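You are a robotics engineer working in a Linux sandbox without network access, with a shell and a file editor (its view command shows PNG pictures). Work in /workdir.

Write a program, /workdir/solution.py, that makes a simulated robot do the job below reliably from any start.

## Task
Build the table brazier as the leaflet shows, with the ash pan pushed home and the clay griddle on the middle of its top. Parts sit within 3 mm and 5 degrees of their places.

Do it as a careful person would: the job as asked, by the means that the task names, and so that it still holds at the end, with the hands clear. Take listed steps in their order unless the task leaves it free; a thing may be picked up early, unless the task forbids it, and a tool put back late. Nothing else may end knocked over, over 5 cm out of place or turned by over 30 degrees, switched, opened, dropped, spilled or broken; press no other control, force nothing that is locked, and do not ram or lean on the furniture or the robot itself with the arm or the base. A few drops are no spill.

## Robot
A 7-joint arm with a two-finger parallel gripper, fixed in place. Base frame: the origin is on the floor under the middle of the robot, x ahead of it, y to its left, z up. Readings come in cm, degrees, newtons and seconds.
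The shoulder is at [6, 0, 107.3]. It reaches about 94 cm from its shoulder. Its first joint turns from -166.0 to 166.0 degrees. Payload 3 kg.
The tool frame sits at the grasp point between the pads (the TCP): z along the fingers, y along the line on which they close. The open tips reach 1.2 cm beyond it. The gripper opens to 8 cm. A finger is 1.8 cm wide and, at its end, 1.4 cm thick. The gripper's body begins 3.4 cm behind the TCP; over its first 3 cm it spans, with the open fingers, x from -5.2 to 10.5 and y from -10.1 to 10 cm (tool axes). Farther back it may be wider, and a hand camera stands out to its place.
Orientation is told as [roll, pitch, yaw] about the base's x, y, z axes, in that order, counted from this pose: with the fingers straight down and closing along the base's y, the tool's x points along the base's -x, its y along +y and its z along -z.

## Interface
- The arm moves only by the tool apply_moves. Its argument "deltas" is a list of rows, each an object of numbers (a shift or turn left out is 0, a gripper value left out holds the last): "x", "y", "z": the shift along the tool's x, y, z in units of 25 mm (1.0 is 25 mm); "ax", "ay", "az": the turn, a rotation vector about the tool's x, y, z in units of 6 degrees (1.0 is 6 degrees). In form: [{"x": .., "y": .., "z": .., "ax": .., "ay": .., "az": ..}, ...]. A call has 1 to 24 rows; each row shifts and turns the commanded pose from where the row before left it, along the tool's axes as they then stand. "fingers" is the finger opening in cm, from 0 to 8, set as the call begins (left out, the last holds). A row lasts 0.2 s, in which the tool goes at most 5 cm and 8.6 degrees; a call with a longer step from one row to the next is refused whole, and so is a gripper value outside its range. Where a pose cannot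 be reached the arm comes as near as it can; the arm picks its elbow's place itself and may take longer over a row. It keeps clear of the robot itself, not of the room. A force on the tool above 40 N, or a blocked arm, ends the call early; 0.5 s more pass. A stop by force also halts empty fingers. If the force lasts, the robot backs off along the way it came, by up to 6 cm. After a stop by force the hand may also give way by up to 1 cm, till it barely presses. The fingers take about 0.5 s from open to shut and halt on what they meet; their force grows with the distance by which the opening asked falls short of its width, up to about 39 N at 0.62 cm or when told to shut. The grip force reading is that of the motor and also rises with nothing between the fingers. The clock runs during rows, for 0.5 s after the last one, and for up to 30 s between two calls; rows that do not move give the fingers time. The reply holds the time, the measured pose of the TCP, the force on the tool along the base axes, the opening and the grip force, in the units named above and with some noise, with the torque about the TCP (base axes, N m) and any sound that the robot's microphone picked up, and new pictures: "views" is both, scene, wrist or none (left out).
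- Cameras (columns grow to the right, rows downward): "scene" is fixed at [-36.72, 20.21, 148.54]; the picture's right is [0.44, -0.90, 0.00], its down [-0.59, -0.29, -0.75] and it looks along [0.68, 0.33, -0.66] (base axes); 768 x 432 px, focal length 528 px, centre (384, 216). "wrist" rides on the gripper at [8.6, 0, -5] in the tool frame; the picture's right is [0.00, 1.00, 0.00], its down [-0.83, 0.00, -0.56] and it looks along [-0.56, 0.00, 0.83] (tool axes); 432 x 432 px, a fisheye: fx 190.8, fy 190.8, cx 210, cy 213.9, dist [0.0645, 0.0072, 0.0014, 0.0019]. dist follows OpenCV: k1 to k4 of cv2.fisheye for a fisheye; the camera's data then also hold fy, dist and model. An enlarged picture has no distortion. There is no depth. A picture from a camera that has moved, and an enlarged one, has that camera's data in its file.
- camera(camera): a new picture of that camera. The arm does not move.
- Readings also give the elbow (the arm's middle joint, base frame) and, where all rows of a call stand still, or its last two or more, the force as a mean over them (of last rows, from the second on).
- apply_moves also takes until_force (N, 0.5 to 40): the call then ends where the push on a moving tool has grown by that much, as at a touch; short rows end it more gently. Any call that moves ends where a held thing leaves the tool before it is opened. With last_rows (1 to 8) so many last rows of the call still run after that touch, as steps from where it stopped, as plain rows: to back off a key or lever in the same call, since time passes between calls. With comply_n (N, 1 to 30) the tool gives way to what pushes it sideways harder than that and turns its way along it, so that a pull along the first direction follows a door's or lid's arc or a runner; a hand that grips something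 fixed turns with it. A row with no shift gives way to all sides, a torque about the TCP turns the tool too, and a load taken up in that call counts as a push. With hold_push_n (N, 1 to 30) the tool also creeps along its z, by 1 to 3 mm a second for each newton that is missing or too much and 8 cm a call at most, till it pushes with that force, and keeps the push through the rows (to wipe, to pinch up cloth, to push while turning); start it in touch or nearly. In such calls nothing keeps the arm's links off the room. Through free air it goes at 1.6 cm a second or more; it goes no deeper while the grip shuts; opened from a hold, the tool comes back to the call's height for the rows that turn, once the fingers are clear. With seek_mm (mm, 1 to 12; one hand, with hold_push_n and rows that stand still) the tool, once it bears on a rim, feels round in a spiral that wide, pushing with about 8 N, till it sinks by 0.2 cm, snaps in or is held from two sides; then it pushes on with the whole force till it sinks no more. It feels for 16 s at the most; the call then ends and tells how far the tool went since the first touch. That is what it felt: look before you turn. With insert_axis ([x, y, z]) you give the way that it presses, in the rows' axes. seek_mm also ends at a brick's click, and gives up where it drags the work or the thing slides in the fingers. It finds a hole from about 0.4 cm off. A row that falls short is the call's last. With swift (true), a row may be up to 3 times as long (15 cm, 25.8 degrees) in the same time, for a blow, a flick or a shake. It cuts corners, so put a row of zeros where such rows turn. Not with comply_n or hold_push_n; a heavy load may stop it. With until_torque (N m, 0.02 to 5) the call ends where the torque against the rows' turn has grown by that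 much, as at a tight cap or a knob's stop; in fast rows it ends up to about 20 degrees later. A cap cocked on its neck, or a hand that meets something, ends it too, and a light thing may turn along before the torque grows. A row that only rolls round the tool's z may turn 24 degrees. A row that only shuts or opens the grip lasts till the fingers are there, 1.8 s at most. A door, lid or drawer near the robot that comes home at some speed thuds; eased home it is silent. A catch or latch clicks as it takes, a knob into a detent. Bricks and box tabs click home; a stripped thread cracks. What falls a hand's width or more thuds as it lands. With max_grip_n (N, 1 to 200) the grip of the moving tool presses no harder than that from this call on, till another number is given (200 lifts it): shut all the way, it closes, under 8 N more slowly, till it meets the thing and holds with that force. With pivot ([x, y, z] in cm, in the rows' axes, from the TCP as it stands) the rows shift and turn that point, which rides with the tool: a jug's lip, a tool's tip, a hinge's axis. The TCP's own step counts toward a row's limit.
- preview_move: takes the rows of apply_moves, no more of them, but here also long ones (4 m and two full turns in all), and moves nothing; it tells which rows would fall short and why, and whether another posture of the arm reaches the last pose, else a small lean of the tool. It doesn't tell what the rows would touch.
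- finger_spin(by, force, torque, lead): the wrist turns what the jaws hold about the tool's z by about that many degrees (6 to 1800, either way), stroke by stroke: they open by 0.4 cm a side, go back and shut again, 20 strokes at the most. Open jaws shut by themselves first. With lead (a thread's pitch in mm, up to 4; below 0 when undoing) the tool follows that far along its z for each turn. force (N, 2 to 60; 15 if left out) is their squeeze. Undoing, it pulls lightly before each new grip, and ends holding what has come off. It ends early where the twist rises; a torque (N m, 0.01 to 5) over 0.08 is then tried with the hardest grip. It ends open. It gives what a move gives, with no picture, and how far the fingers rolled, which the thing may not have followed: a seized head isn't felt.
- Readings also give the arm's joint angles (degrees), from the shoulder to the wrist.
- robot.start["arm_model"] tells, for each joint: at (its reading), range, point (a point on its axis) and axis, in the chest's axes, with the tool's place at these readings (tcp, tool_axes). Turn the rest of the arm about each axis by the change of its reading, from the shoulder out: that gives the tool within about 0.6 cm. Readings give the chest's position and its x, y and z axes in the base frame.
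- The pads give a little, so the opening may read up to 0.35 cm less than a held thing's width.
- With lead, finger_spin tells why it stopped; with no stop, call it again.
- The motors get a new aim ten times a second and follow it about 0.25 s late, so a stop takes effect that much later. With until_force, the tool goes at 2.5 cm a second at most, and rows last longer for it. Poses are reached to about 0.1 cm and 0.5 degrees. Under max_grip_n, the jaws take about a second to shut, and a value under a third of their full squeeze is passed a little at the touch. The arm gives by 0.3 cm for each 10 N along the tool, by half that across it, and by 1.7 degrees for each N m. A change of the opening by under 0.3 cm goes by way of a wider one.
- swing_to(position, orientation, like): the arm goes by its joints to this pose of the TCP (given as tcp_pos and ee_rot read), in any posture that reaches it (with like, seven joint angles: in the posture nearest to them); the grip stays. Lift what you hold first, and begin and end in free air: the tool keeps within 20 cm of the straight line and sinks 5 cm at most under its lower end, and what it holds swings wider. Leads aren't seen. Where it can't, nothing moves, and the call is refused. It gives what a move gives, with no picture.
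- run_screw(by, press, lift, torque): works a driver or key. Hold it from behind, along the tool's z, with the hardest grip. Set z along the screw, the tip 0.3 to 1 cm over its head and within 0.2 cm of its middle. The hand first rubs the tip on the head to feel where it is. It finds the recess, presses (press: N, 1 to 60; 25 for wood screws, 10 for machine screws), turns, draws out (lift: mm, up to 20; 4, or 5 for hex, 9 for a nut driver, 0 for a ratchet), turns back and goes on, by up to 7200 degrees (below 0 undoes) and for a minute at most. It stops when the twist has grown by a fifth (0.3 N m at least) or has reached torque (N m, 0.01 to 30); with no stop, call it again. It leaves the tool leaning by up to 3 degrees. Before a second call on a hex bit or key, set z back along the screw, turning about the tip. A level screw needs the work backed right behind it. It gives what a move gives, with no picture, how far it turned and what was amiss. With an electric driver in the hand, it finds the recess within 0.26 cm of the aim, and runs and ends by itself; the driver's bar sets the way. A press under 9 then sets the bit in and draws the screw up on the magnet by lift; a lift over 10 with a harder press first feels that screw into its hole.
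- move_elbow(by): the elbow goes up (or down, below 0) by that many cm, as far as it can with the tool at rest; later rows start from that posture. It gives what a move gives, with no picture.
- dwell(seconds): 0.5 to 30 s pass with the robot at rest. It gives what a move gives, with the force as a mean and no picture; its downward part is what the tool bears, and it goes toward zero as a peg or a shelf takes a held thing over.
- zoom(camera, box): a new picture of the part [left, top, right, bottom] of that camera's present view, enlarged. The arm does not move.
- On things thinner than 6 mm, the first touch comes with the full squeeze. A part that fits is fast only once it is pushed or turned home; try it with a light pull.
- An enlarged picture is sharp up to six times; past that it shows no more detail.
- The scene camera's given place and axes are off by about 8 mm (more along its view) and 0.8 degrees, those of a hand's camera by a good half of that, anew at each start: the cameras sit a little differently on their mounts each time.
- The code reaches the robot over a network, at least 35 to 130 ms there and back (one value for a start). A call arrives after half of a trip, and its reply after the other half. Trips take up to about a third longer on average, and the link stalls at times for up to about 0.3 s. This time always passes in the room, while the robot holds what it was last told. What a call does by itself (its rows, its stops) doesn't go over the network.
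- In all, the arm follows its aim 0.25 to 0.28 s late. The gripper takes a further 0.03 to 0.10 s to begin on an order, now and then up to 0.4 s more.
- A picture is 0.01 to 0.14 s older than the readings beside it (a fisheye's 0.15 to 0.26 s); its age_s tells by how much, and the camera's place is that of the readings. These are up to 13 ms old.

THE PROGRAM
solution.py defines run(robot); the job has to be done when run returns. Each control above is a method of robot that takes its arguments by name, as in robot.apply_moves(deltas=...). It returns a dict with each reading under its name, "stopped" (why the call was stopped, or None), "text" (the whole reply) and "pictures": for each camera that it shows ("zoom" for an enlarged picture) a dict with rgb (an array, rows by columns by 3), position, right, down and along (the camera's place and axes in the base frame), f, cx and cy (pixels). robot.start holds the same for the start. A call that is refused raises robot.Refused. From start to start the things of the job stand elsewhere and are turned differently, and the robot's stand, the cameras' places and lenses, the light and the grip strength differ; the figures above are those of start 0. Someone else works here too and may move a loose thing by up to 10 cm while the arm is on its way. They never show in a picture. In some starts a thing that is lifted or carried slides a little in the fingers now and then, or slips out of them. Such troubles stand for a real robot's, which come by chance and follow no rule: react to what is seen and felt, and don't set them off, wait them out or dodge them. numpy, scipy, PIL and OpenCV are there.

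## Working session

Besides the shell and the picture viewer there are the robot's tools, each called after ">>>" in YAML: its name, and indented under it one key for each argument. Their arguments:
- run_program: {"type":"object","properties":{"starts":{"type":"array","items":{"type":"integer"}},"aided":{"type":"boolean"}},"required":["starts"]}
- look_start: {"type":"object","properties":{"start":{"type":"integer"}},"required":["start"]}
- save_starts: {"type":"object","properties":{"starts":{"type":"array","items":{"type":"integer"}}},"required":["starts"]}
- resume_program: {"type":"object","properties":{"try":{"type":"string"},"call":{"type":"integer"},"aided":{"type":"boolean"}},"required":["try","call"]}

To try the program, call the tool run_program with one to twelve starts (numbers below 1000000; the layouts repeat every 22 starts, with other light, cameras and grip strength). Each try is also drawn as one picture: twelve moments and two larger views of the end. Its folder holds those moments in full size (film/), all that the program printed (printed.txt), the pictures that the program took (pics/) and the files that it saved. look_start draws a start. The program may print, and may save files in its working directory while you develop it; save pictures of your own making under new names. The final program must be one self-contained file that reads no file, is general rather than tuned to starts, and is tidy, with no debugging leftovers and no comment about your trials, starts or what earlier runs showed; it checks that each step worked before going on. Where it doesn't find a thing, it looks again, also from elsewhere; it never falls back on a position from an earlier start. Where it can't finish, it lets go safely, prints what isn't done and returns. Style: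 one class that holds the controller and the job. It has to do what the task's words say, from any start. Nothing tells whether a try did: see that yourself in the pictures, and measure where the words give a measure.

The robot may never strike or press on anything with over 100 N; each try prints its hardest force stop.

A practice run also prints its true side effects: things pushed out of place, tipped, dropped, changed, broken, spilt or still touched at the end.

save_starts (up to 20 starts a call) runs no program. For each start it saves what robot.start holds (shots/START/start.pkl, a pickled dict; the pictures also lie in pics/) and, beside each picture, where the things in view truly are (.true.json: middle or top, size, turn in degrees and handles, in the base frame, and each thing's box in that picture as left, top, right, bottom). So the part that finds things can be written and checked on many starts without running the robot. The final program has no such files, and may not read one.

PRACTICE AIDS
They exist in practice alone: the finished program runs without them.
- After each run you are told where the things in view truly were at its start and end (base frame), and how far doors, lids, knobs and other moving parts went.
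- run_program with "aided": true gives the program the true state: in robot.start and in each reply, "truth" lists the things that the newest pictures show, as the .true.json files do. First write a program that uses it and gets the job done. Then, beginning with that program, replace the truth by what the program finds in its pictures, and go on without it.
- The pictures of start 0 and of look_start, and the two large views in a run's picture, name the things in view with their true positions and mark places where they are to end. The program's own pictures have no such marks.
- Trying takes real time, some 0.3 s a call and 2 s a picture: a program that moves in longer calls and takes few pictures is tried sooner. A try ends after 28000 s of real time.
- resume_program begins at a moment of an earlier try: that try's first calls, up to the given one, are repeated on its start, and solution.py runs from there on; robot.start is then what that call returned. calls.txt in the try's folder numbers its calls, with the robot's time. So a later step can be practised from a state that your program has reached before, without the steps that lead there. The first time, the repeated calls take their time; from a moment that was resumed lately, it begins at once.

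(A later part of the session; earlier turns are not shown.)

>>> run_program:
  starts: [0,3,4,6,8,10,13,14,18,20,21,2]
  aided: true

```text
start 0: the program ran to its end; ended at 24 s after 12 calls; force stops 0; side effects: none; picture: runs/008_start0/film.png
truly, at the start (base frame, cm): pierced wall middle [43.0, 47.6, 79.3], turned -9.0 degrees; handle wall middle [43.5, 50.8, 79.3], turned -9.0 degrees; handle wall middle [36.1, 67.9, 75.5], turned -96.0 degrees; draught wall middle [42.5, 44.3, 79.3], turned -9.0 degrees; ash pan middle [60.7, 46.4, 75.7], turned -4.0 degrees; fire grate middle [57.2, 72.0, 75.5], turned 166.0 degrees; pot frame middle [1.0, 67.5, 75.0], turned 0.0 degrees; clay griddle middle [2.8, 48.9, 75.5], turned 21.0 degrees; wall rack middle [43.5, 50.3, 75.1], turned -9.0 degrees; brazier base middle [23.5, 54.1, 79.9], turned 0.0 degrees
truly, at the end (base frame, cm): pierced wall middle [43.0, 47.6, 79.3], turned -9.0 degrees; handle wall middle [43.5, 50.8, 79.3], turned -9.0 degrees; handle wall middle [36.1, 67.9, 75.5], turned -96.0 degrees; draught wall middle [42.5, 44.3, 79.3], turned -9.0 degrees; ash pan middle [60.7, 46.4, 75.7], turned -4.0 degrees; fire grate middle [57.2, 72.0, 75.5], turned 166.0 degrees; pot frame middle [1.0, 67.5, 75.0], turned 0.0 degrees; clay griddle middle [2.8, 48.9, 75.5], turned 21.0 degrees; wall rack middle [43.5, 50.3, 75.1], turned -9.0 degrees; brazier base middle [23.5, 54.1, 79.9], turned 0.0 degrees; brazier leaflet middle [26.5, 85.4, 87.3], turned 0.0 degrees
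aim [40.30504491 57.45163191 74.        ]
over room [51.] gap [0.04 0.34] [ 59. -10.   0. 123.  -0.  67.   0.] [49.1, -10.1, 9.5, 122.5, 1.7, 67.7, -1.4] 2.8
cal0 room [55.] gap [0.19 0.22] [ 70.  12.   0. 119.   4.  48. -85.] [53.5, 12.5, 16.9, 119.2, -0.6, 48.3, -82.1] 6.7
cal1 room [60.] gap [0.07 0.44] [72. 33.  0. 87. -0. 80.  0.] [69.2, 32.4, 4.2, 87.6, -2.3, 79.8, 1.5] 10.2
cal2 room [28.] gap [0.11 0.29] [ 72.  -5.   0. 146.  -0.  23.  -0.] [66.9, -5.6, 5.8, 145.7, 1.2, 23.0, -0.6] 12.6
cal3 room [34.] gap [0.14 0.14] [ 76.  12.  -1. 119.  -4.  48.  85.] [73.1, 12.1, 2.0, 119.2, -4.7, 48.3, 85.6] 16.2
sur0 room [57.] gap [0.19 0.39] [55. 34.  0. 84.  7. 70. 40.] [53.0, 34.6, 3.1, 83.4, 5.4, 69.8, 41.4] 18.7
sur1 room [57.] gap [0.09 0.16] [52. 33.  0. 84. -0. 58. -0.] [46.9, 33.0, 6.5, 84.4, -4.1, 57.9, 2.1] 21.2
sur2 room [64.] gap [0.11 0.58] [ 56.  30.  -0.  91.  -2.  61. -45.] [43.6, 30.1, 15.4, 91.6, -11.0, 61.2, -40.2] 23.9

start 3: the program ran to its end; ended at 23 s after 12 calls; force stops 0; side effects: none; picture: runs/008_start3/film.png
truly, at the start (base frame, cm): pierced wall middle [42.1, 42.0, 79.3], turned -4.0 degrees; handle wall middle [42.4, 45.3, 79.3], turned -4.0 degrees; handle wall middle [39.5, 57.3, 75.6], turned -15.0 degrees; draught wall middle [41.9, 38.7, 79.3], turned -4.0 degrees; ash pan middle [59.0, 42.3, 75.7], turned -17.0 degrees; fire grate middle [56.9, 64.8, 75.5], turned -16.0 degrees; pot frame middle [1.0, 62.5, 75.0], turned 0.0 degrees; clay griddle middle [3.0, 44.0, 75.5], turned 20.0 degrees; wall rack middle [42.3, 44.8, 75.1], turned -4.0 degrees; brazier base middle [23.5, 49.1, 79.9], turned 0.0 degrees
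truly, at the end (base frame, cm): pierced wall middle [42.1, 42.0, 79.3], turned -4.0 degrees; handle wall middle [42.4, 45.3, 79.3], turned -4.0 degrees; handle wall middle [39.5, 57.3, 75.6], turned -15.0 degrees; draught wall middle [41.9, 38.7, 79.3], turned -4.0 degrees; ash pan middle [59.0, 42.3, 75.7], turned -17.0 degrees; fire grate middle [56.9, 64.8, 75.5], turned -16.0 degrees; pot frame middle [1.0, 62.5, 75.0], turned 0.0 degrees; clay griddle middle [3.0, 44.0, 75.5], turned 20.0 degrees; wall rack middle [42.3, 44.8, 75.1], turned -4.0 degrees; brazier base middle [23.5, 49.1, 79.9], turned 0.0 degrees; brazier leaflet middle [26.5, 80.4, 87.3], turned 0.0 degrees
aim [35.71650784 50.72000896 74.        ]
over room [51.] gap [0.12 0.11] [ 60. -10.   0. 123.   0.  67.   0.] [49.8, -10.0, 9.2, 122.6, 1.8, 67.4, -1.4] 2.9
cal0 room [45.] gap [0.1  0.31] [ 68.   5.   0. 129.   4.  46. -86.] [54.7, 5.1, 13.6, 129.0, 2.5, 45.8, -84.3] 6.7
cal1 room [73.] gap [0.12 0.54] [ 71.  24.   0. 101.  -0.  75.   0.] [67.1, 23.7, 4.4, 101.2, -1.9, 74.7, 1.3] 10.2
cal2 room [20.] gap [0.21 0.31] [ 71. -13.   0. 154.   0.  22.  -0.] [66.1, -13.7, 5.1, 154.2, 2.9, 22.7, -2.0] 12.5
cal3 room [33.] gap [0.1  0.01] [ 74.   5.  -0. 129.  -4.  46.  86.] [60.1, 5.0, 13.7, 129.1, -5.8, 45.8, 86.9] 15.9
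sur0 room [69.] gap [0.19 0.26] [53. 27.  0. 96.  8. 65. 40.] [46.6, 27.1, 7.1, 95.8, 4.2, 64.7, 41.8] 18.4
sur1 room [69.] gap [0.19 0.55] [50. 26.  0. 96. -0. 53. -0.] [41.1, 25.6, 10.2, 96.4, -5.8, 53.1, 3.1] 20.8
sur2 room [71.] gap [0.1  0.24] [ 54.  22.  -0. 103.  -3.  57. -45.] [37.3, 23.5, 18.6, 102.2, -10.9, 58.1, -39.8] 23.4

start 4: the program ran to its end; ended at 24 s after 12 calls; force stops 0; side effects: none; picture: runs/008_start4/film.png
truly, at the start (base frame, cm): pierced wall middle [43.0, 37.2, 79.3], turned 0.0 degrees; handle wall middle [31.1, 58.2, 75.5], turned -168.0 degrees; handle wall middle [42.8, 29.0, 75.8], turned 38.0 degrees; draught wall middle [43.0, 33.9, 79.3], turned 0.0 degrees; ash pan middle [58.5, 41.1, 75.7], turned 0.0 degrees; fire grate middle [56.0, 58.0, 75.5], turned 0.0 degrees; pot frame middle [1.0, 57.5, 75.0], turned 0.0 degrees; clay griddle middle [3.0, 39.0, 75.5], turned 20.0 degrees; wall rack middle [43.0, 40.0, 75.1], turned 0.0 degrees
truly, at the end (base frame, cm): pierced wall middle [43.0, 37.2, 79.3], turned 0.0 degrees; handle wall middle [31.1, 58.2, 75.5], turned -168.0 degrees; handle wall middle [42.8, 29.0, 75.8], turned 38.0 degrees; draught wall middle [43.0, 33.9, 79.3], turned 0.0 degrees; ash pan middle [58.5, 41.1, 75.7], turned 0.0 degrees; fire grate middle [56.0, 58.0, 75.5], turned 0.0 degrees; pot frame middle [1.0, 57.5, 75.0], turned 0.0 degrees; clay griddle middle [3.0, 39.0, 75.5], turned 20.0 degrees; wall rack middle [43.0, 40.0, 75.1], turned 0.0 degrees; brazier base middle [23.5, 44.1, 79.9], turned 0.0 degrees; brazier leaflet middle [26.5, 75.4, 87.3], turned 0.0 degrees
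aim [22.79055683 49.6369553  74.        ]
over room [51.] gap [0.42 0.36] [ 71. -10.   0. 123.   0.  67.  -0.] [42.8, -11.4, 26.7, 122.1, 5.4, 68.0, -4.1] 4.0
cal0 room [36.] gap [0.53 0.33] [ 66.  -2.   0. 138.   4.  44. -86.] [45.4, -2.4, 20.7, 139.0, 5.3, 43.1, -87.0] 7.4
cal1 room [62.] gap [0.14 0.39] [ 69.  16.   0. 112.  -0.  71.  -0.] [52.6, 17.3, 17.3, 112.0, -4.5, 71.5, 3.2] 11.0
cal2 room [11.] gap [0.11 0.24] [ 69. -22.   0. 163.   0.  22.  -0.] [59.0, -22.4, 11.9, 162.2, 10.5, 23.2, -7.5] 13.3
cal3 room [33.] gap [0.09 0.25] [ 72.  -2.   0. 138.  -4.  44.  86.] [41.9, -2.8, 30.0, 138.4, -2.3, 43.9, 84.8] 16.7
sur0 room [67.] gap [0.14 0.3 ] [ 50.  20.   0. 107.   8.  61.  39.] [30.2, 20.9, 22.0, 106.9, -1.0, 60.5, 45.1] 19.3
sur1 room [68.] gap [0.15 0.22] [ 47.  19.   0. 106.   0.  50.  -0.] [25.1, 21.3, 24.3, 105.4, -11.0, 50.5, 7.1] 21.7
sur2 room [62.] gap [0.19 0.41] [ 51.  16.  -0. 112.  -3.  54. -45.] [21.0, 18.3, 32.1, 112.3, -14.8, 55.3, -37.0] 24.3

start 6: the program ran to its end; ended at 23 s after 12 calls; force stops 0; side effects: none; picture: runs/008_start6/film.png
truly, at the start (base frame, cm): pierced wall middle [51.8, 37.6, 79.3], turned -7.0 degrees; handle wall middle [65.8, 49.1, 75.5], turned -162.0 degrees; handle wall middle [51.4, 52.7, 75.6], turned 128.0 degrees; draught wall middle [51.4, 34.3, 79.3], turned -7.0 degrees; ash pan middle [70.3, 34.0, 75.7], turned -28.0 degrees; fire grate middle [69.3, 62.4, 75.5], turned 69.0 degrees; pot frame middle [11.0, 57.5, 75.0], turned 0.0 degrees; clay griddle middle [11.5, 38.1, 75.5], turned 166.0 degrees; brazier base middle [33.5, 44.1, 79.9], turned 0.0 degrees; wall rack middle [52.1, 40.3, 75.1], turned -7.0 degrees
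truly, at the end (base frame, cm): pierced wall middle [51.8, 37.6, 79.3], turned -7.0 degrees; handle wall middle [65.8, 49.1, 75.5], turned -162.0 degrees; handle wall middle [51.4, 52.7, 75.6], turned 128.0 degrees; draught wall middle [51.4, 34.3, 79.3], turned -7.0 degrees; ash pan middle [70.3, 34.0, 75.7], turned -28.0 degrees; fire grate middle [69.3, 62.4, 75.5], turned 69.0 degrees; pot frame middle [11.0, 57.5, 75.0], turned 0.0 degrees; clay griddle middle [11.5, 38.1, 75.5], turned 166.0 degrees; wall rack middle [52.1, 40.3, 75.1], turned -7.0 degrees; brazier base middle [33.5, 44.1, 79.9], turned 0.0 degrees; brazier leaflet middle [36.5, 75.4, 87.3], turned 0.0 degrees
aim [41.01846748 46.21171945 74.        ]
over room [51.] gap [0.12 0.31] [ 53. -10.   0. 123.   0.  67.  -0.] [47.2, -10.1, 5.3, 122.8, 0.8, 67.1, -0.6] 2.6
cal0 room [44.] gap [0.15 0.24] [ 56.   4.   0. 130.   4.  46. -86.] [49.6, 4.2, 6.5, 130.0, 3.9, 45.6, -85.5] 6.2
cal1 room [73.] gap [0.15 0.21] [ 59.  24.   0. 101.   0.  75.   0.] [60.9, 23.5, -2.3, 101.4, 1.1, 75.1, -0.6] 9.7
cal2 room [19.] gap [0.18 0.17] [ 59. -14.   0. 155.   0.  22.   0.] [60.1, -14.1, -1.5, 155.1, -0.6, 22.0, 0.3] 11.9
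cal3 room [33.] gap [0.22 0.27] [ 62.   4.  -0. 130.  -4.  46.  86.] [54.2, 4.8, 7.5, 129.2, -5.2, 45.9, 86.4] 15.4
sur0 room [61.] gap [0.21 0.44] [43. 31.  0. 88.  7. 68. 40.] [40.7, 31.0, 3.2, 88.8, 5.7, 67.4, 40.8] 17.9
sur1 room [59.] gap [0.13 0.26] [42. 32.  0. 86.  0. 57.  0.] [36.5, 32.3, 6.9, 85.8, -4.7, 57.2, 2.8] 20.3
sur2 room [69.] gap [0.09 0.26] [ 45.  26.  -0.  96.  -3.  60. -45.] [31.6, 27.2, 15.3, 96.1, -10.2, 59.9, -40.3] 22.9

start 8: the program ran to its end; ended at 23 s after 12 calls; force stops 0; side effects: none; picture: runs/008_start8/film.png
truly, at the start (base frame, cm): pierced wall middle [46.6, 36.6, 79.3], turned 2.0 degrees; handle wall middle [42.8, 56.7, 75.9], turned 88.0 degrees; handle wall middle [48.7, 52.0, 76.0], turned -111.0 degrees; draught wall middle [46.8, 33.3, 79.3], turned 2.0 degrees; ash pan middle [64.5, 46.7, 75.7], turned 12.0 degrees; fire grate middle [63.3, 64.9, 75.5], turned 92.0 degrees; pot frame middle [6.2, 55.9, 75.0], turned 178.0 degrees; clay griddle middle [8.0, 37.1, 75.5], turned 175.0 degrees; wall rack middle [46.5, 39.4, 75.1], turned 2.0 degrees; brazier base middle [28.5, 44.1, 79.9], turned 0.0 degrees; brazier leaflet middle [31.5, 75.4, 87.3], turned 0.0 degrees
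truly, at the end (base frame, cm): pierced wall middle [46.6, 36.6, 79.3], turned 2.0 degrees; handle wall middle [42.8, 56.7, 75.9], turned 88.0 degrees; handle wall middle [48.7, 52.0, 76.0], turned -111.0 degrees; draught wall middle [46.8, 33.3, 79.3], turned 2.0 degrees; ash pan middle [64.5, 46.7, 75.7], turned 12.0 degrees; fire grate middle [63.3, 64.9, 75.5], turned 92.0 degrees; pot frame middle [6.2, 55.9, 75.0], turned 178.0 degrees; clay griddle middle [8.0, 37.1, 75.5], turned 175.0 degrees; wall rack middle [46.5, 39.4, 75.1], turned 2.0 degrees; brazier base middle [28.5, 44.1, 79.9], turned 0.0 degrees; brazier leaflet middle [31.5, 75.4, 87.3], turned 0.0 degrees
aim [37.53801898 56.83262194 74.        ]
over room [51.] gap [0.04 0.23] [ 61. -10.   0. 123.   0.  67.  -0.] [53.2, -10.1, 7.4, 122.7, 1.2, 67.5, -0.9] 2.8
cal0 room [39.] gap [0.09 0.41] [ 61.   1.   0. 135.   4.  45. -86.] [55.0, 0.7, 5.7, 134.5, 4.7, 44.4, -86.4] 6.3
cal1 room [67.] gap [0.09 0.21] [ 64.  20.   0. 107.  -0.  73.   0.] [65.1, 19.7, -1.5, 107.4, 0.3, 72.9, -0.4] 9.8
cal2 room [15.] gap [0.11 0.31] [ 64. -18.   0. 159.   0.  22.  -0.] [64.0, -18.3, -0.3, 159.4, -0.4, 21.7, 0.4] 12.2
cal3 room [33.] gap [0.15 0.37] [ 67.   1.  -0. 135.  -4.  45.  86.] [54.1, 1.0, 12.4, 134.0, -4.5, 45.0, 86.2] 15.7
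sur0 room [71.] gap [0.15 0.25] [47. 25.  0. 98.  8. 64. 40.] [42.0, 25.2, 5.3, 98.6, 5.0, 63.6, 41.0] 18.3
sur1 room [70.] gap [0.18 0.22] [44. 25.  0. 97.  0. 53. -0.] [37.1, 25.7, 8.5, 96.3, -4.7, 53.5, 3.0] 20.7
sur2 room [69.] gap [0.1  0.41] [ 48.  21.  -0. 105.  -3.  56. -45.] [32.5, 21.2, 16.7, 105.3, -9.6, 56.5, -40.9] 23.4

start 10: the program ran to its end; ended at 23 s after 12 calls; force stops 0; side effects: none; picture: runs/008_start10/film.png
truly, at the start (base frame, cm): pierced wall middle [54.8, 1.5, 79.3], turned -34.0 degrees; handle wall middle [75.9, 11.4, 75.5], turned 148.0 degrees; handle wall middle [59.2, 8.0, 79.3], turned -34.0 degrees; draught wall middle [52.9, -1.2, 79.3], turned -34.0 degrees; ash pan middle [70.1, -6.2, 75.7], turned -45.0 degrees; fire grate middle [92.7, 16.0, 75.5], turned -52.0 degrees; pot frame middle [41.4, 47.0, 75.0], turned -45.0 degrees; clay griddle middle [25.8, 35.6, 75.5], turned -122.0 degrees; brazier base middle [47.8, 21.7, 79.9], turned -45.0 degrees; ring bracket middle [18.7, 55.7, 75.7], turned -41.0 degrees; hinge fork middle [11.9, 48.2, 76.8], turned -45.0 degrees; brazier leaflet middle [72.3, 41.5, 87.3], turned -45.0 degrees
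truly, at the end (base frame, cm): pierced wall middle [54.8, 1.5, 79.3], turned -34.0 degrees; handle wall middle [75.9, 11.4, 75.5], turned 148.0 degrees; handle wall middle [59.2, 8.0, 79.3], turned -34.0 degrees; draught wall middle [52.9, -1.2, 79.3], turned -34.0 degrees; ash pan middle [70.1, -6.2, 75.7], turned -45.0 degrees; fire grate middle [92.7, 16.0, 75.5], turned -52.0 degrees; pot frame middle [41.4, 47.0, 75.0], turned -45.0 degrees; clay griddle middle [25.8, 35.6, 75.5], turned -122.0 degrees; wall rack middle [56.4, 3.8, 75.1], turned -34.0 degrees; brazier base middle [47.8, 21.7, 79.9], turned -45.0 degrees; brazier leaflet middle [72.3, 41.5, 87.3], turned -45.0 degrees
aim [55.75180198 25.03000866 74.        ]
over room [51.] gap [0.17 0.22] [ 27. -10.   0. 123.  -0.  67.   0.] [39.7, -10.2, -12.1, 122.4, -2.0, 67.7, 1.9] 2.4
cal0 room [35.] gap [0.33 0.32] [ 25.  -3.   0. 139.   4.  44. -86.] [41.8, -3.1, -17.2, 139.1, 2.7, 43.3, -85.1] 5.8
cal1 room [61.] gap [0.14 0.11] [ 28.  16.  -0. 113.  -0.  71.   0.] [48.4, 17.3, -21.8, 112.7, 6.2, 71.5, -4.5] 9.3
cal2 room [11.] gap [0.13 0.27] [ 28. -22.  -0. 163.   0.  22.   0.] [41.6, -23.3, -16.3, 162.9, -14.7, 23.1, 10.2] 11.6
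cal3 room [33.] gap [0.19 0.15] [ 31.  -3.   0. 139.  -4.  44.  86.] [32.5, -2.9, -1.9, 138.9, -4.3, 43.8, 85.8] 15.1
sur0 room [64.] gap [0.22 0.1 ] [  8.  18.   0. 110.   8.  60.  39.] [19.1, 17.9, -11.9, 109.8, 12.1, 60.7, 36.2] 17.6
sur1 room [64.] gap [0.22 0.24] [  5.  17.  -0. 110.  -0.  49.   0.] [13.8, 17.1, -10.0, 109.5, 3.7, 48.5, -2.6] 20.1
sur2 room [59.] gap [0.15 0.41] [  9.  14.  -0. 115.  -3.  53. -45.] [11.8, 13.8, -2.8, 115.3, -1.5, 52.7, -45.8] 22.7

start 13: the program ran to its end; ended at 24 s after 12 calls; force stops 0; side effects: none; picture: runs/008_start13/film.png
truly, at the start (base frame, cm): pierced wall middle [48.6, 39.4, 79.3], turned -3.0 degrees; handle wall middle [48.8, 42.6, 79.3], turned -3.0 degrees; handle wall middle [49.0, 47.2, 79.3], turned -3.0 degrees; draught wall middle [48.5, 36.1, 79.3], turned -3.0 degrees; ash pan middle [64.9, 47.0, 75.7], turned -8.0 degrees; fire grate middle [48.1, 60.4, 75.5], turned 82.0 degrees; pot frame middle [6.0, 62.5, 75.0], turned 0.0 degrees; clay griddle middle [8.0, 44.0, 75.5], turned 20.0 degrees; hinge fork middle [-15.7, 42.5, 76.8], turned 0.0 degrees; ring bracket middle [-16.1, 52.6, 75.7], turned 4.0 degrees; column sleeve middle [-25.0, 43.5, 77.7], turned 0.0 degrees; hinge pin middle [-35.0, 40.7, 74.9], turned 0.0 degrees; brazier base middle [28.5, 49.1, 79.9], turned 0.0 degrees
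truly, at the end (base frame, cm): pierced wall middle [48.6, 39.4, 79.3], turned -3.0 degrees; handle wall middle [48.8, 42.6, 79.3], turned -3.0 degrees; handle wall middle [49.0, 47.2, 79.3], turned -3.0 degrees; draught wall middle [48.5, 36.1, 79.3], turned -3.0 degrees; ash pan middle [64.9, 47.0, 75.7], turned -8.0 degrees; fire grate middle [48.1, 60.4, 75.5], turned 82.0 degrees; pot frame middle [6.0, 62.5, 75.0], turned 0.0 degrees; clay griddle middle [8.0, 44.0, 75.5], turned 20.0 degrees; wall rack middle [48.8, 42.2, 75.1], turned -3.0 degrees; brazier base middle [28.5, 49.1, 79.9], turned 0.0 degrees; brazier leaflet middle [31.5, 80.4, 87.3], turned 0.0 degrees
aim [26.43823816 52.48297333 74.        ]
over room [51.] gap [0.16 0.11] [ 69. -10.   0. 123.  -0.  67.   0.] [56.8, -10.1, 11.2, 122.7, 2.0, 67.3, -1.6] 3.0
cal0 room [49.] gap [0.12 0.25] [ 63.   8.   0. 125.   4.  47. -85.] [54.2, 7.6, 9.2, 125.4, 2.5, 46.9, -84.4] 6.5
cal1 room [69.] gap [0.14 0.32] [66. 27.  0. 96. -0. 77. -0.] [67.5, 27.1, -1.7, 95.8, 0.8, 76.8, -0.3] 10.0
cal2 room [23.] gap [0.14 0.32] [ 66. -10.   0. 151.   0.  22.  -0.] [66.7, -10.1, -0.7, 150.7, -0.3, 22.7, 0.4] 12.3
cal3 room [34.] gap [0.1  0.22] [ 69.   8.  -0. 125.  -4.  47.  85.] [63.9, 7.5, 4.9, 125.7, -5.3, 46.5, 86.3] 15.8
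sur0 room [60.] gap [0.13 0.19] [49. 32.  0. 87.  7. 68. 40.] [48.7, 32.3, 0.8, 86.9, 6.9, 68.1, 40.2] 18.5
sur1 room [59.] gap [0.13 0.16] [47. 32.  0. 86. -0. 57. -0.] [43.4, 31.9, 4.5, 86.4, -2.7, 56.9, 1.4] 21.0
sur2 room [68.] gap [0.09 0.15] [ 51.  27.  -0.  95.  -3.  60. -45.] [39.6, 27.9, 13.0, 94.7, -9.4, 60.4, -40.9] 23.6

start 14: the program ran to its end; ended at 24 s after 12 calls; force stops 0; side effects: none; picture: runs/008_start14/film.png
truly, at the start (base frame, cm): pierced wall middle [56.9, 37.0, 79.3], turned -6.0 degrees; handle wall middle [57.2, 40.3, 79.3], turned -6.0 degrees; handle wall middle [40.7, 58.7, 75.5], turned -179.0 degrees; draught wall middle [56.6, 33.7, 79.3], turned -6.0 degrees; ash pan middle [72.3, 37.3, 75.7], turned 177.0 degrees; fire grate middle [60.1, 57.7, 75.5], turned 2.0 degrees; pot frame middle [11.0, 57.5, 75.0], turned 0.0 degrees; clay griddle middle [13.0, 39.0, 75.5], turned 20.0 degrees; brazier base middle [33.5, 44.1, 79.9], turned 0.0 degrees; wall rack middle [57.2, 39.8, 75.1], turned -6.0 degrees
truly, at the end (base frame, cm): pierced wall middle [56.9, 37.0, 79.3], turned -6.0 degrees; handle wall middle [57.2, 40.3, 79.3], turned -6.0 degrees; handle wall middle [40.7, 58.7, 75.5], turned -179.0 degrees; draught wall middle [56.6, 33.7, 79.3], turned -6.0 degrees; ash pan middle [72.3, 37.3, 75.7], turned 177.0 degrees; fire grate middle [60.1, 57.7, 75.5], turned 2.0 degrees; pot frame middle [11.0, 57.5, 75.0], turned 0.0 degrees; clay griddle middle [13.0, 39.0, 75.5], turned 20.0 degrees; wall rack middle [57.2, 39.8, 75.1], turned -6.0 degrees; brazier base middle [33.5, 44.1, 79.9], turned 0.0 degrees; brazier leaflet middle [36.5, 75.4, 87.3], turned 0.0 degrees
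aim [38.52668831 42.25622045 74.        ]
over room [51.] gap [0.11 0.28] [ 52. -10.   0. 123.   0.  67.   0.] [48.4, -10.2, 3.8, 122.9, 1.0, 67.0, -0.6] 2.7
cal0 room [44.] gap [0.12 0.52] [ 56.   4.   0. 130.   4.  46. -86.] [50.7, 4.7, 5.4, 129.4, 3.1, 46.0, -84.7] 6.3
cal1 room [73.] gap [0.09 0.49] [ 59.  24.   0. 101.  -0.  75.  -0.] [61.5, 23.4, -3.0, 101.6, 1.4, 74.9, -1.3] 10.0
cal2 room [19.] gap [0.05 0.21] [ 59. -14.   0. 155.   0.  22.  -0.] [60.7, -13.8, -2.0, 155.0, -1.3, 21.6, 1.0] 12.5
cal3 room [33.] gap [0.12 0.16] [ 62.   4.  -0. 130.  -4.  46.  86.] [54.6, 4.4, 7.0, 129.9, -5.1, 45.7, 86.4] 16.2
sur0 room [61.] gap [0.21 0.21] [43. 31.  0. 88.  7. 68. 40.] [41.4, 31.2, 2.3, 88.8, 6.1, 67.5, 40.9] 18.8
sur1 room [59.] gap [0.37 0.44] [42. 32.  0. 86.  0. 57. -0.] [37.2, 32.7, 6.3, 85.0, -4.3, 57.7, 2.3] 21.3
sur2 room [69.] gap [0.07 0.21] [ 45.  26.  -0.  96.  -3.  60. -45.] [32.3, 27.1, 14.5, 96.0, -9.9, 60.2, -40.5] 24.0

start 18: the program ran to its end; ended at 23 s after 12 calls; force stops 0; side effects: none; picture: runs/008_start18/film.png
truly, at the start (base frame, cm): pierced wall middle [52.9, 48.4, 79.3], turned 0.0 degrees; handle wall middle [52.9, 51.7, 79.3], turned 0.0 degrees; handle wall middle [34.8, 70.0, 75.5], turned -167.0 degrees; draught wall middle [52.8, 45.1, 79.3], turned 0.0 degrees; ash pan middle [70.0, 47.8, 75.7], turned -27.0 degrees; fire grate middle [57.9, 67.5, 75.5], turned -88.0 degrees; pot frame middle [11.0, 67.5, 75.0], turned 0.0 degrees; clay griddle middle [13.0, 49.0, 75.5], turned 20.0 degrees; brazier base middle [33.5, 54.1, 79.9], turned 0.0 degrees; wall rack middle [52.9, 51.2, 75.1], turned 0.0 degrees; brazier leaflet middle [36.5, 85.4, 87.3], turned 0.0 degrees
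truly, at the end (base frame, cm): pierced wall middle [52.9, 48.4, 79.3], turned 0.0 degrees; handle wall middle [52.9, 51.7, 79.3], turned 0.0 degrees; handle wall middle [34.8, 70.0, 75.5], turned -167.0 degrees; draught wall middle [52.8, 45.1, 79.3], turned 0.0 degrees; ash pan middle [70.0, 47.8, 75.7], turned -27.0 degrees; fire grate middle [57.9, 67.5, 75.5], turned -88.0 degrees; pot frame middle [11.0, 67.5, 75.0], turned 0.0 degrees; clay griddle middle [13.0, 49.0, 75.5], turned 20.0 degrees; wall rack middle [52.9, 51.2, 75.1], turned 0.0 degrees; brazier base middle [33.5, 54.1, 79.9], turned 0.0 degrees; brazier leaflet middle [36.5, 85.4, 87.3], turned 0.0 degrees
aim [36.18924176 54.02981831 74.        ]
over room [51.] gap [0.09 0.23] [ 61. -10.   0. 123.  -0.  67.   0.] [63.0, -10.0, -2.2, 122.6, -0.3, 67.5, 0.0] 2.8
cal0 room [63.] gap [0.17 0.28] [ 61.  18.   0. 111.   4.  51. -85.] [62.4, 17.7, -1.2, 110.8, 4.4, 51.1, -84.9] 6.3
cal1 room [47.] gap [0.08 0.1 ] [64. 41.  0. 74. -0. 86.  0.] [72.7, 41.3, -13.0, 73.5, 7.6, 86.1, -4.2] 9.8
cal2 room [35.] gap [0.11 0.47] [ 64.   0.   0. 139.  -0.  24.   0.] [77.8, 0.4, -14.2, 139.0, 0.6, 23.3, -0.8] 12.1
cal3 room [34.] gap [0.12 0.42] [ 67.  18.  -1. 111.  -4.  51.  85.] [84.8, 18.9, -20.0, 110.7, 4.1, 51.4, 79.8] 15.7
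sur0 room [32.] gap [0.17 0.11] [49. 49.  0. 59.  7. 80. 42.] [55.3, 49.1, -11.4, 59.3, 15.4, 80.1, 38.0] 18.4
sur1 room [30.] gap [0.31 0.3 ] [47. 49.  0. 57. -0. 69.  0.] [51.0, 50.7, -7.6, 54.5, 6.3, 70.3, -2.5] 20.8
sur2 room [44.] gap [0.13 0.24] [ 50.  42.  -0.  71.  -2.  69. -45.] [51.9, 41.3, -2.5, 71.7, -0.6, 68.9, -46.1] 23.4

start 20: the program ran to its end; ended at 23 s after 12 calls; force stops 0; side effects: none; picture: runs/008_start20/film.png
truly, at the start (base frame, cm): pierced wall middle [48.3, 26.9, 79.3], turned -40.0 degrees; handle wall middle [57.8, 36.3, 75.8], turned -34.0 degrees; handle wall middle [45.7, 60.5, 75.5], turned -42.0 degrees; draught wall middle [46.1, 24.4, 79.3], turned -40.0 degrees; ash pan middle [71.6, 23.4, 75.7], turned -63.0 degrees; fire grate middle [80.1, 41.6, 75.5], turned 47.0 degrees; pot frame middle [31.1, 71.1, 75.0], turned -45.0 degrees; clay griddle middle [14.5, 60.7, 75.5], turned 39.0 degrees; wall rack middle [50.1, 29.0, 75.1], turned -40.0 degrees
truly, at the end (base frame, cm): pierced wall middle [48.3, 26.9, 79.3], turned -40.0 degrees; handle wall middle [57.8, 36.3, 75.8], turned -34.0 degrees; handle wall middle [45.7, 60.5, 75.5], turned -42.0 degrees; draught wall middle [46.1, 24.4, 79.3], turned -40.0 degrees; ash pan middle [71.6, 23.4, 75.7], turned -63.0 degrees; fire grate middle [80.1, 41.6, 75.5], turned 47.0 degrees; pot frame middle [31.1, 71.1, 75.0], turned -45.0 degrees; clay griddle middle [14.5, 60.7, 75.5], turned 39.0 degrees; wall rack middle [50.1, 29.0, 75.1], turned -40.0 degrees; brazier base middle [37.2, 46.4, 79.9], turned -45.0 degrees; brazier leaflet middle [61.4, 66.4, 87.3], turned -45.0 degrees
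aim [55.26108495 39.99721914 74.        ]
over room [51.] gap [0.08 0.24] [ 39. -10.   0. 123.  -0.  67.  -0.] [19.6, -10.6, 18.4, 122.6, 3.4, 67.5, -2.8] 3.0
cal0 room [53.] gap [0.22 0.24] [ 53.  11.   0. 121.   4.  48. -85.] [28.0, 11.5, 25.7, 121.5, -2.5, 47.9, -80.8] 6.8
cal1 room [63.] gap [0.19 0.25] [56. 31.  0. 90. -0. 79.  0.] [45.1, 31.7, 13.5, 89.5, -6.6, 79.6, 4.3] 10.2
cal2 room [26.] gap [0.24 0.49] [ 56.  -7.   0. 148.  -0.  22.  -0.] [41.2, -7.6, 15.1, 147.8, 4.9, 22.5, -3.2] 12.4
cal3 room [34.] gap [0.29 0.37] [ 59.  11.  -1. 121.  -4.  48.  85.] [43.4, 11.4, 15.5, 120.7, -7.8, 48.2, 87.7] 16.0
sur0 room [64.] gap [0.24 0.17] [ 34.  17.   0. 110.   8.  60.  39.] [24.1, 17.4, 10.7, 110.4, 4.3, 59.7, 41.4] 18.4
sur1 room [56.] gap [0.22 0.14] [ 27.  11.  -0. 118.  -0.  46.  -0.] [16.9, 11.4, 10.4, 117.6, -2.9, 46.4, 2.0] 20.6
sur2 room [59.] gap [0.29 0.45] [ 35.  14.  -0. 115.  -3.  53. -45.] [17.6, 14.8, 17.9, 115.2, -8.9, 53.0, -40.8] 23.2

start 21: the program ran to its end; ended at 24 s after 12 calls; force stops 0; side effects: none; picture: runs/008_start21/film.png
truly, at the start (base frame, cm): pierced wall middle [46.0, 46.4, 79.3], turned -2.0 degrees; handle wall middle [47.3, 49.5, 79.3], turned 178.0 degrees; handle wall middle [40.7, 65.5, 75.5], turned -77.0 degrees; draught wall middle [45.9, 43.1, 79.3], turned -2.0 degrees; ash pan middle [64.5, 47.9, 75.7], turned -147.0 degrees; fire grate middle [56.0, 66.6, 75.5], turned 85.0 degrees; pot frame middle [6.6, 67.5, 75.0], turned 0.0 degrees; clay griddle middle [6.1, 45.3, 75.5], turned 44.0 degrees; brazier base middle [28.5, 54.1, 79.9], turned 0.0 degrees; hinge fork middle [-15.7, 47.5, 76.8], turned 0.0 degrees
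truly, at the end (base frame, cm): pierced wall middle [46.0, 46.4, 79.3], turned -2.0 degrees; handle wall middle [47.3, 49.5, 79.3], turned 178.0 degrees; handle wall middle [40.7, 65.5, 75.5], turned -77.0 degrees; draught wall middle [45.9, 43.1, 79.3], turned -2.0 degrees; ash pan middle [64.5, 47.9, 75.7], turned -147.0 degrees; fire grate middle [56.0, 66.6, 75.5], turned 85.0 degrees; pot frame middle [6.6, 67.5, 75.0], turned 0.0 degrees; clay griddle middle [6.1, 45.3, 75.5], turned 44.0 degrees; wall rack middle [46.1, 49.2, 75.1], turned -2.0 degrees; brazier base middle [28.5, 54.1, 79.9], turned 0.0 degrees; brazier leaflet middle [31.5, 85.4, 87.3], turned 0.0 degrees
aim [27.53529913 56.28706069 74.        ]
over room [51.] gap [0.11 0.23] [ 69. -10.   0. 123.   0.  67.  -0.] [78.1, -10.0, -8.5, 122.4, -1.4, 67.6, 1.2] 3.0
cal0 room [59.] gap [0.17 0.56] [ 65.  15.   0. 115.   4.  50. -85.] [76.2, 14.8, -11.3, 115.8, 7.1, 49.2, -87.0] 6.5
cal1 room [54.] gap [0.24 0.38] [68. 36.  0. 81. -0. 83.  0.] [83.0, 37.8, -20.1, 80.6, 11.2, 84.0, -6.8] 10.0
cal2 room [31.] gap [0.29 0.3 ] [ 68.  -3.   0. 143.  -0.  23.   0.] [89.8, -3.5, -22.2, 143.4, -3.2, 22.6, 2.4] 12.4
cal3 room [34.] gap [0.27 0.39] [ 71.  15.  -1. 115.  -4.  50.  85.] [95.2, 16.7, -26.1, 114.7, 5.2, 50.2, 78.7] 16.0
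sur0 room [46.] gap [0.11 0.33] [52. 40.  0. 73.  7. 74. 41.] [64.9, 42.1, -19.1, 72.7, 20.2, 75.5, 34.6] 18.5
sur1 room [46.] gap [0.18 0.37] [49. 40.  0. 73. -0. 62.  0.] [61.3, 40.7, -16.9, 73.3, 12.1, 62.7, -6.0] 21.0
sur2 room [55.] gap [0.27 0.41] [ 53.  35.  -0.  82.  -2.  65. -45.] [58.9, 35.5, -7.9, 81.7, 2.9, 65.4, -48.1] 23.6

start 2: the program ran to its end; ended at 23 s after 12 calls; force stops 0; side effects: none; picture: runs/008_start2/film.png
truly, at the start (base frame, cm): pierced wall middle [47.3, 40.8, 79.3], turned -4.0 degrees; handle wall middle [44.5, 59.5, 75.5], turned -52.0 degrees; handle wall middle [47.9, 48.6, 79.3], turned -4.0 degrees; draught wall middle [47.0, 37.5, 79.3], turned -4.0 degrees; ash pan middle [63.4, 40.8, 75.7], turned 173.0 degrees; fire grate middle [62.5, 63.8, 75.5], turned 102.0 degrees; pot frame middle [6.0, 62.5, 75.0], turned 0.0 degrees; clay griddle middle [4.9, 42.5, 75.5], turned 106.0 degrees; brazier base middle [28.5, 49.1, 79.9], turned 0.0 degrees; wall rack middle [47.5, 43.6, 75.1], turned -4.0 degrees
truly, at the end (base frame, cm): pierced wall middle [47.3, 40.8, 79.3], turned -4.0 degrees; handle wall middle [44.5, 59.5, 75.5], turned -52.0 degrees; handle wall middle [47.9, 48.6, 79.3], turned -4.0 degrees; draught wall middle [47.0, 37.5, 79.3], turned -4.0 degrees; ash pan middle [63.4, 40.8, 75.7], turned 173.0 degrees; fire grate middle [62.5, 63.8, 75.5], turned 102.0 degrees; pot frame middle [6.0, 62.5, 75.0], turned 0.0 degrees; clay griddle middle [4.9, 42.5, 75.5], turned 106.0 degrees; wall rack middle [47.5, 43.6, 75.1], turned -4.0 degrees; brazier base middle [28.5, 49.1, 79.9], turned 0.0 degrees; brazier leaflet middle [31.5, 80.4, 87.3], turned 0.0 degrees
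aim [26.40349962 47.60698703 74.        ]
over room [51.] gap [0.03 0.  ] [ 67. -10.   0. 123.   0.  67.  -0.] [60.4, -10.1, 6.0, 122.6, 1.2, 67.5, -1.0] 3.0
cal0 room [49.] gap [0.06 0.27] [ 63.   8.   0. 125.   4.  47. -85.] [58.1, 7.7, 5.3, 125.3, 3.1, 46.9, -84.5] 6.4
cal1 room [69.] gap [0.07 0.23] [66. 27.  0. 96. -0. 77.  0.] [70.5, 27.4, -5.2, 95.7, 2.2, 76.9, -1.4] 9.9
cal2 room [23.] gap [0.12 0.02] [ 66. -10.   0. 151.   0.  22.  -0.] [69.8, -10.4, -4.0, 151.2, -1.7, 22.2, 1.2] 12.2
cal3 room [34.] gap [0.13 0.22] [ 69.   8.  -0. 125.  -4.  47.  85.] [66.8, 7.7, 1.7, 125.2, -4.3, 46.9, 85.5] 15.7
sur0 room [60.] gap [0.13 0.49] [49. 32.  0. 87.  7. 68. 40.] [51.0, 31.9, -2.1, 87.5, 8.6, 67.9, 39.1] 18.3
sur1 room [59.] gap [0.08 0.29] [47. 32.  0. 86. -0. 57. -0.] [45.7, 31.9, 1.7, 86.2, -0.9, 56.9, 0.8] 20.8
sur2 room [68.] gap [0.06 0.32] [ 51.  27.  -0.  95.  -3.  60. -45.] [43.8, 27.5, 8.0, 94.8, -7.1, 60.2, -42.5] 23.4
```

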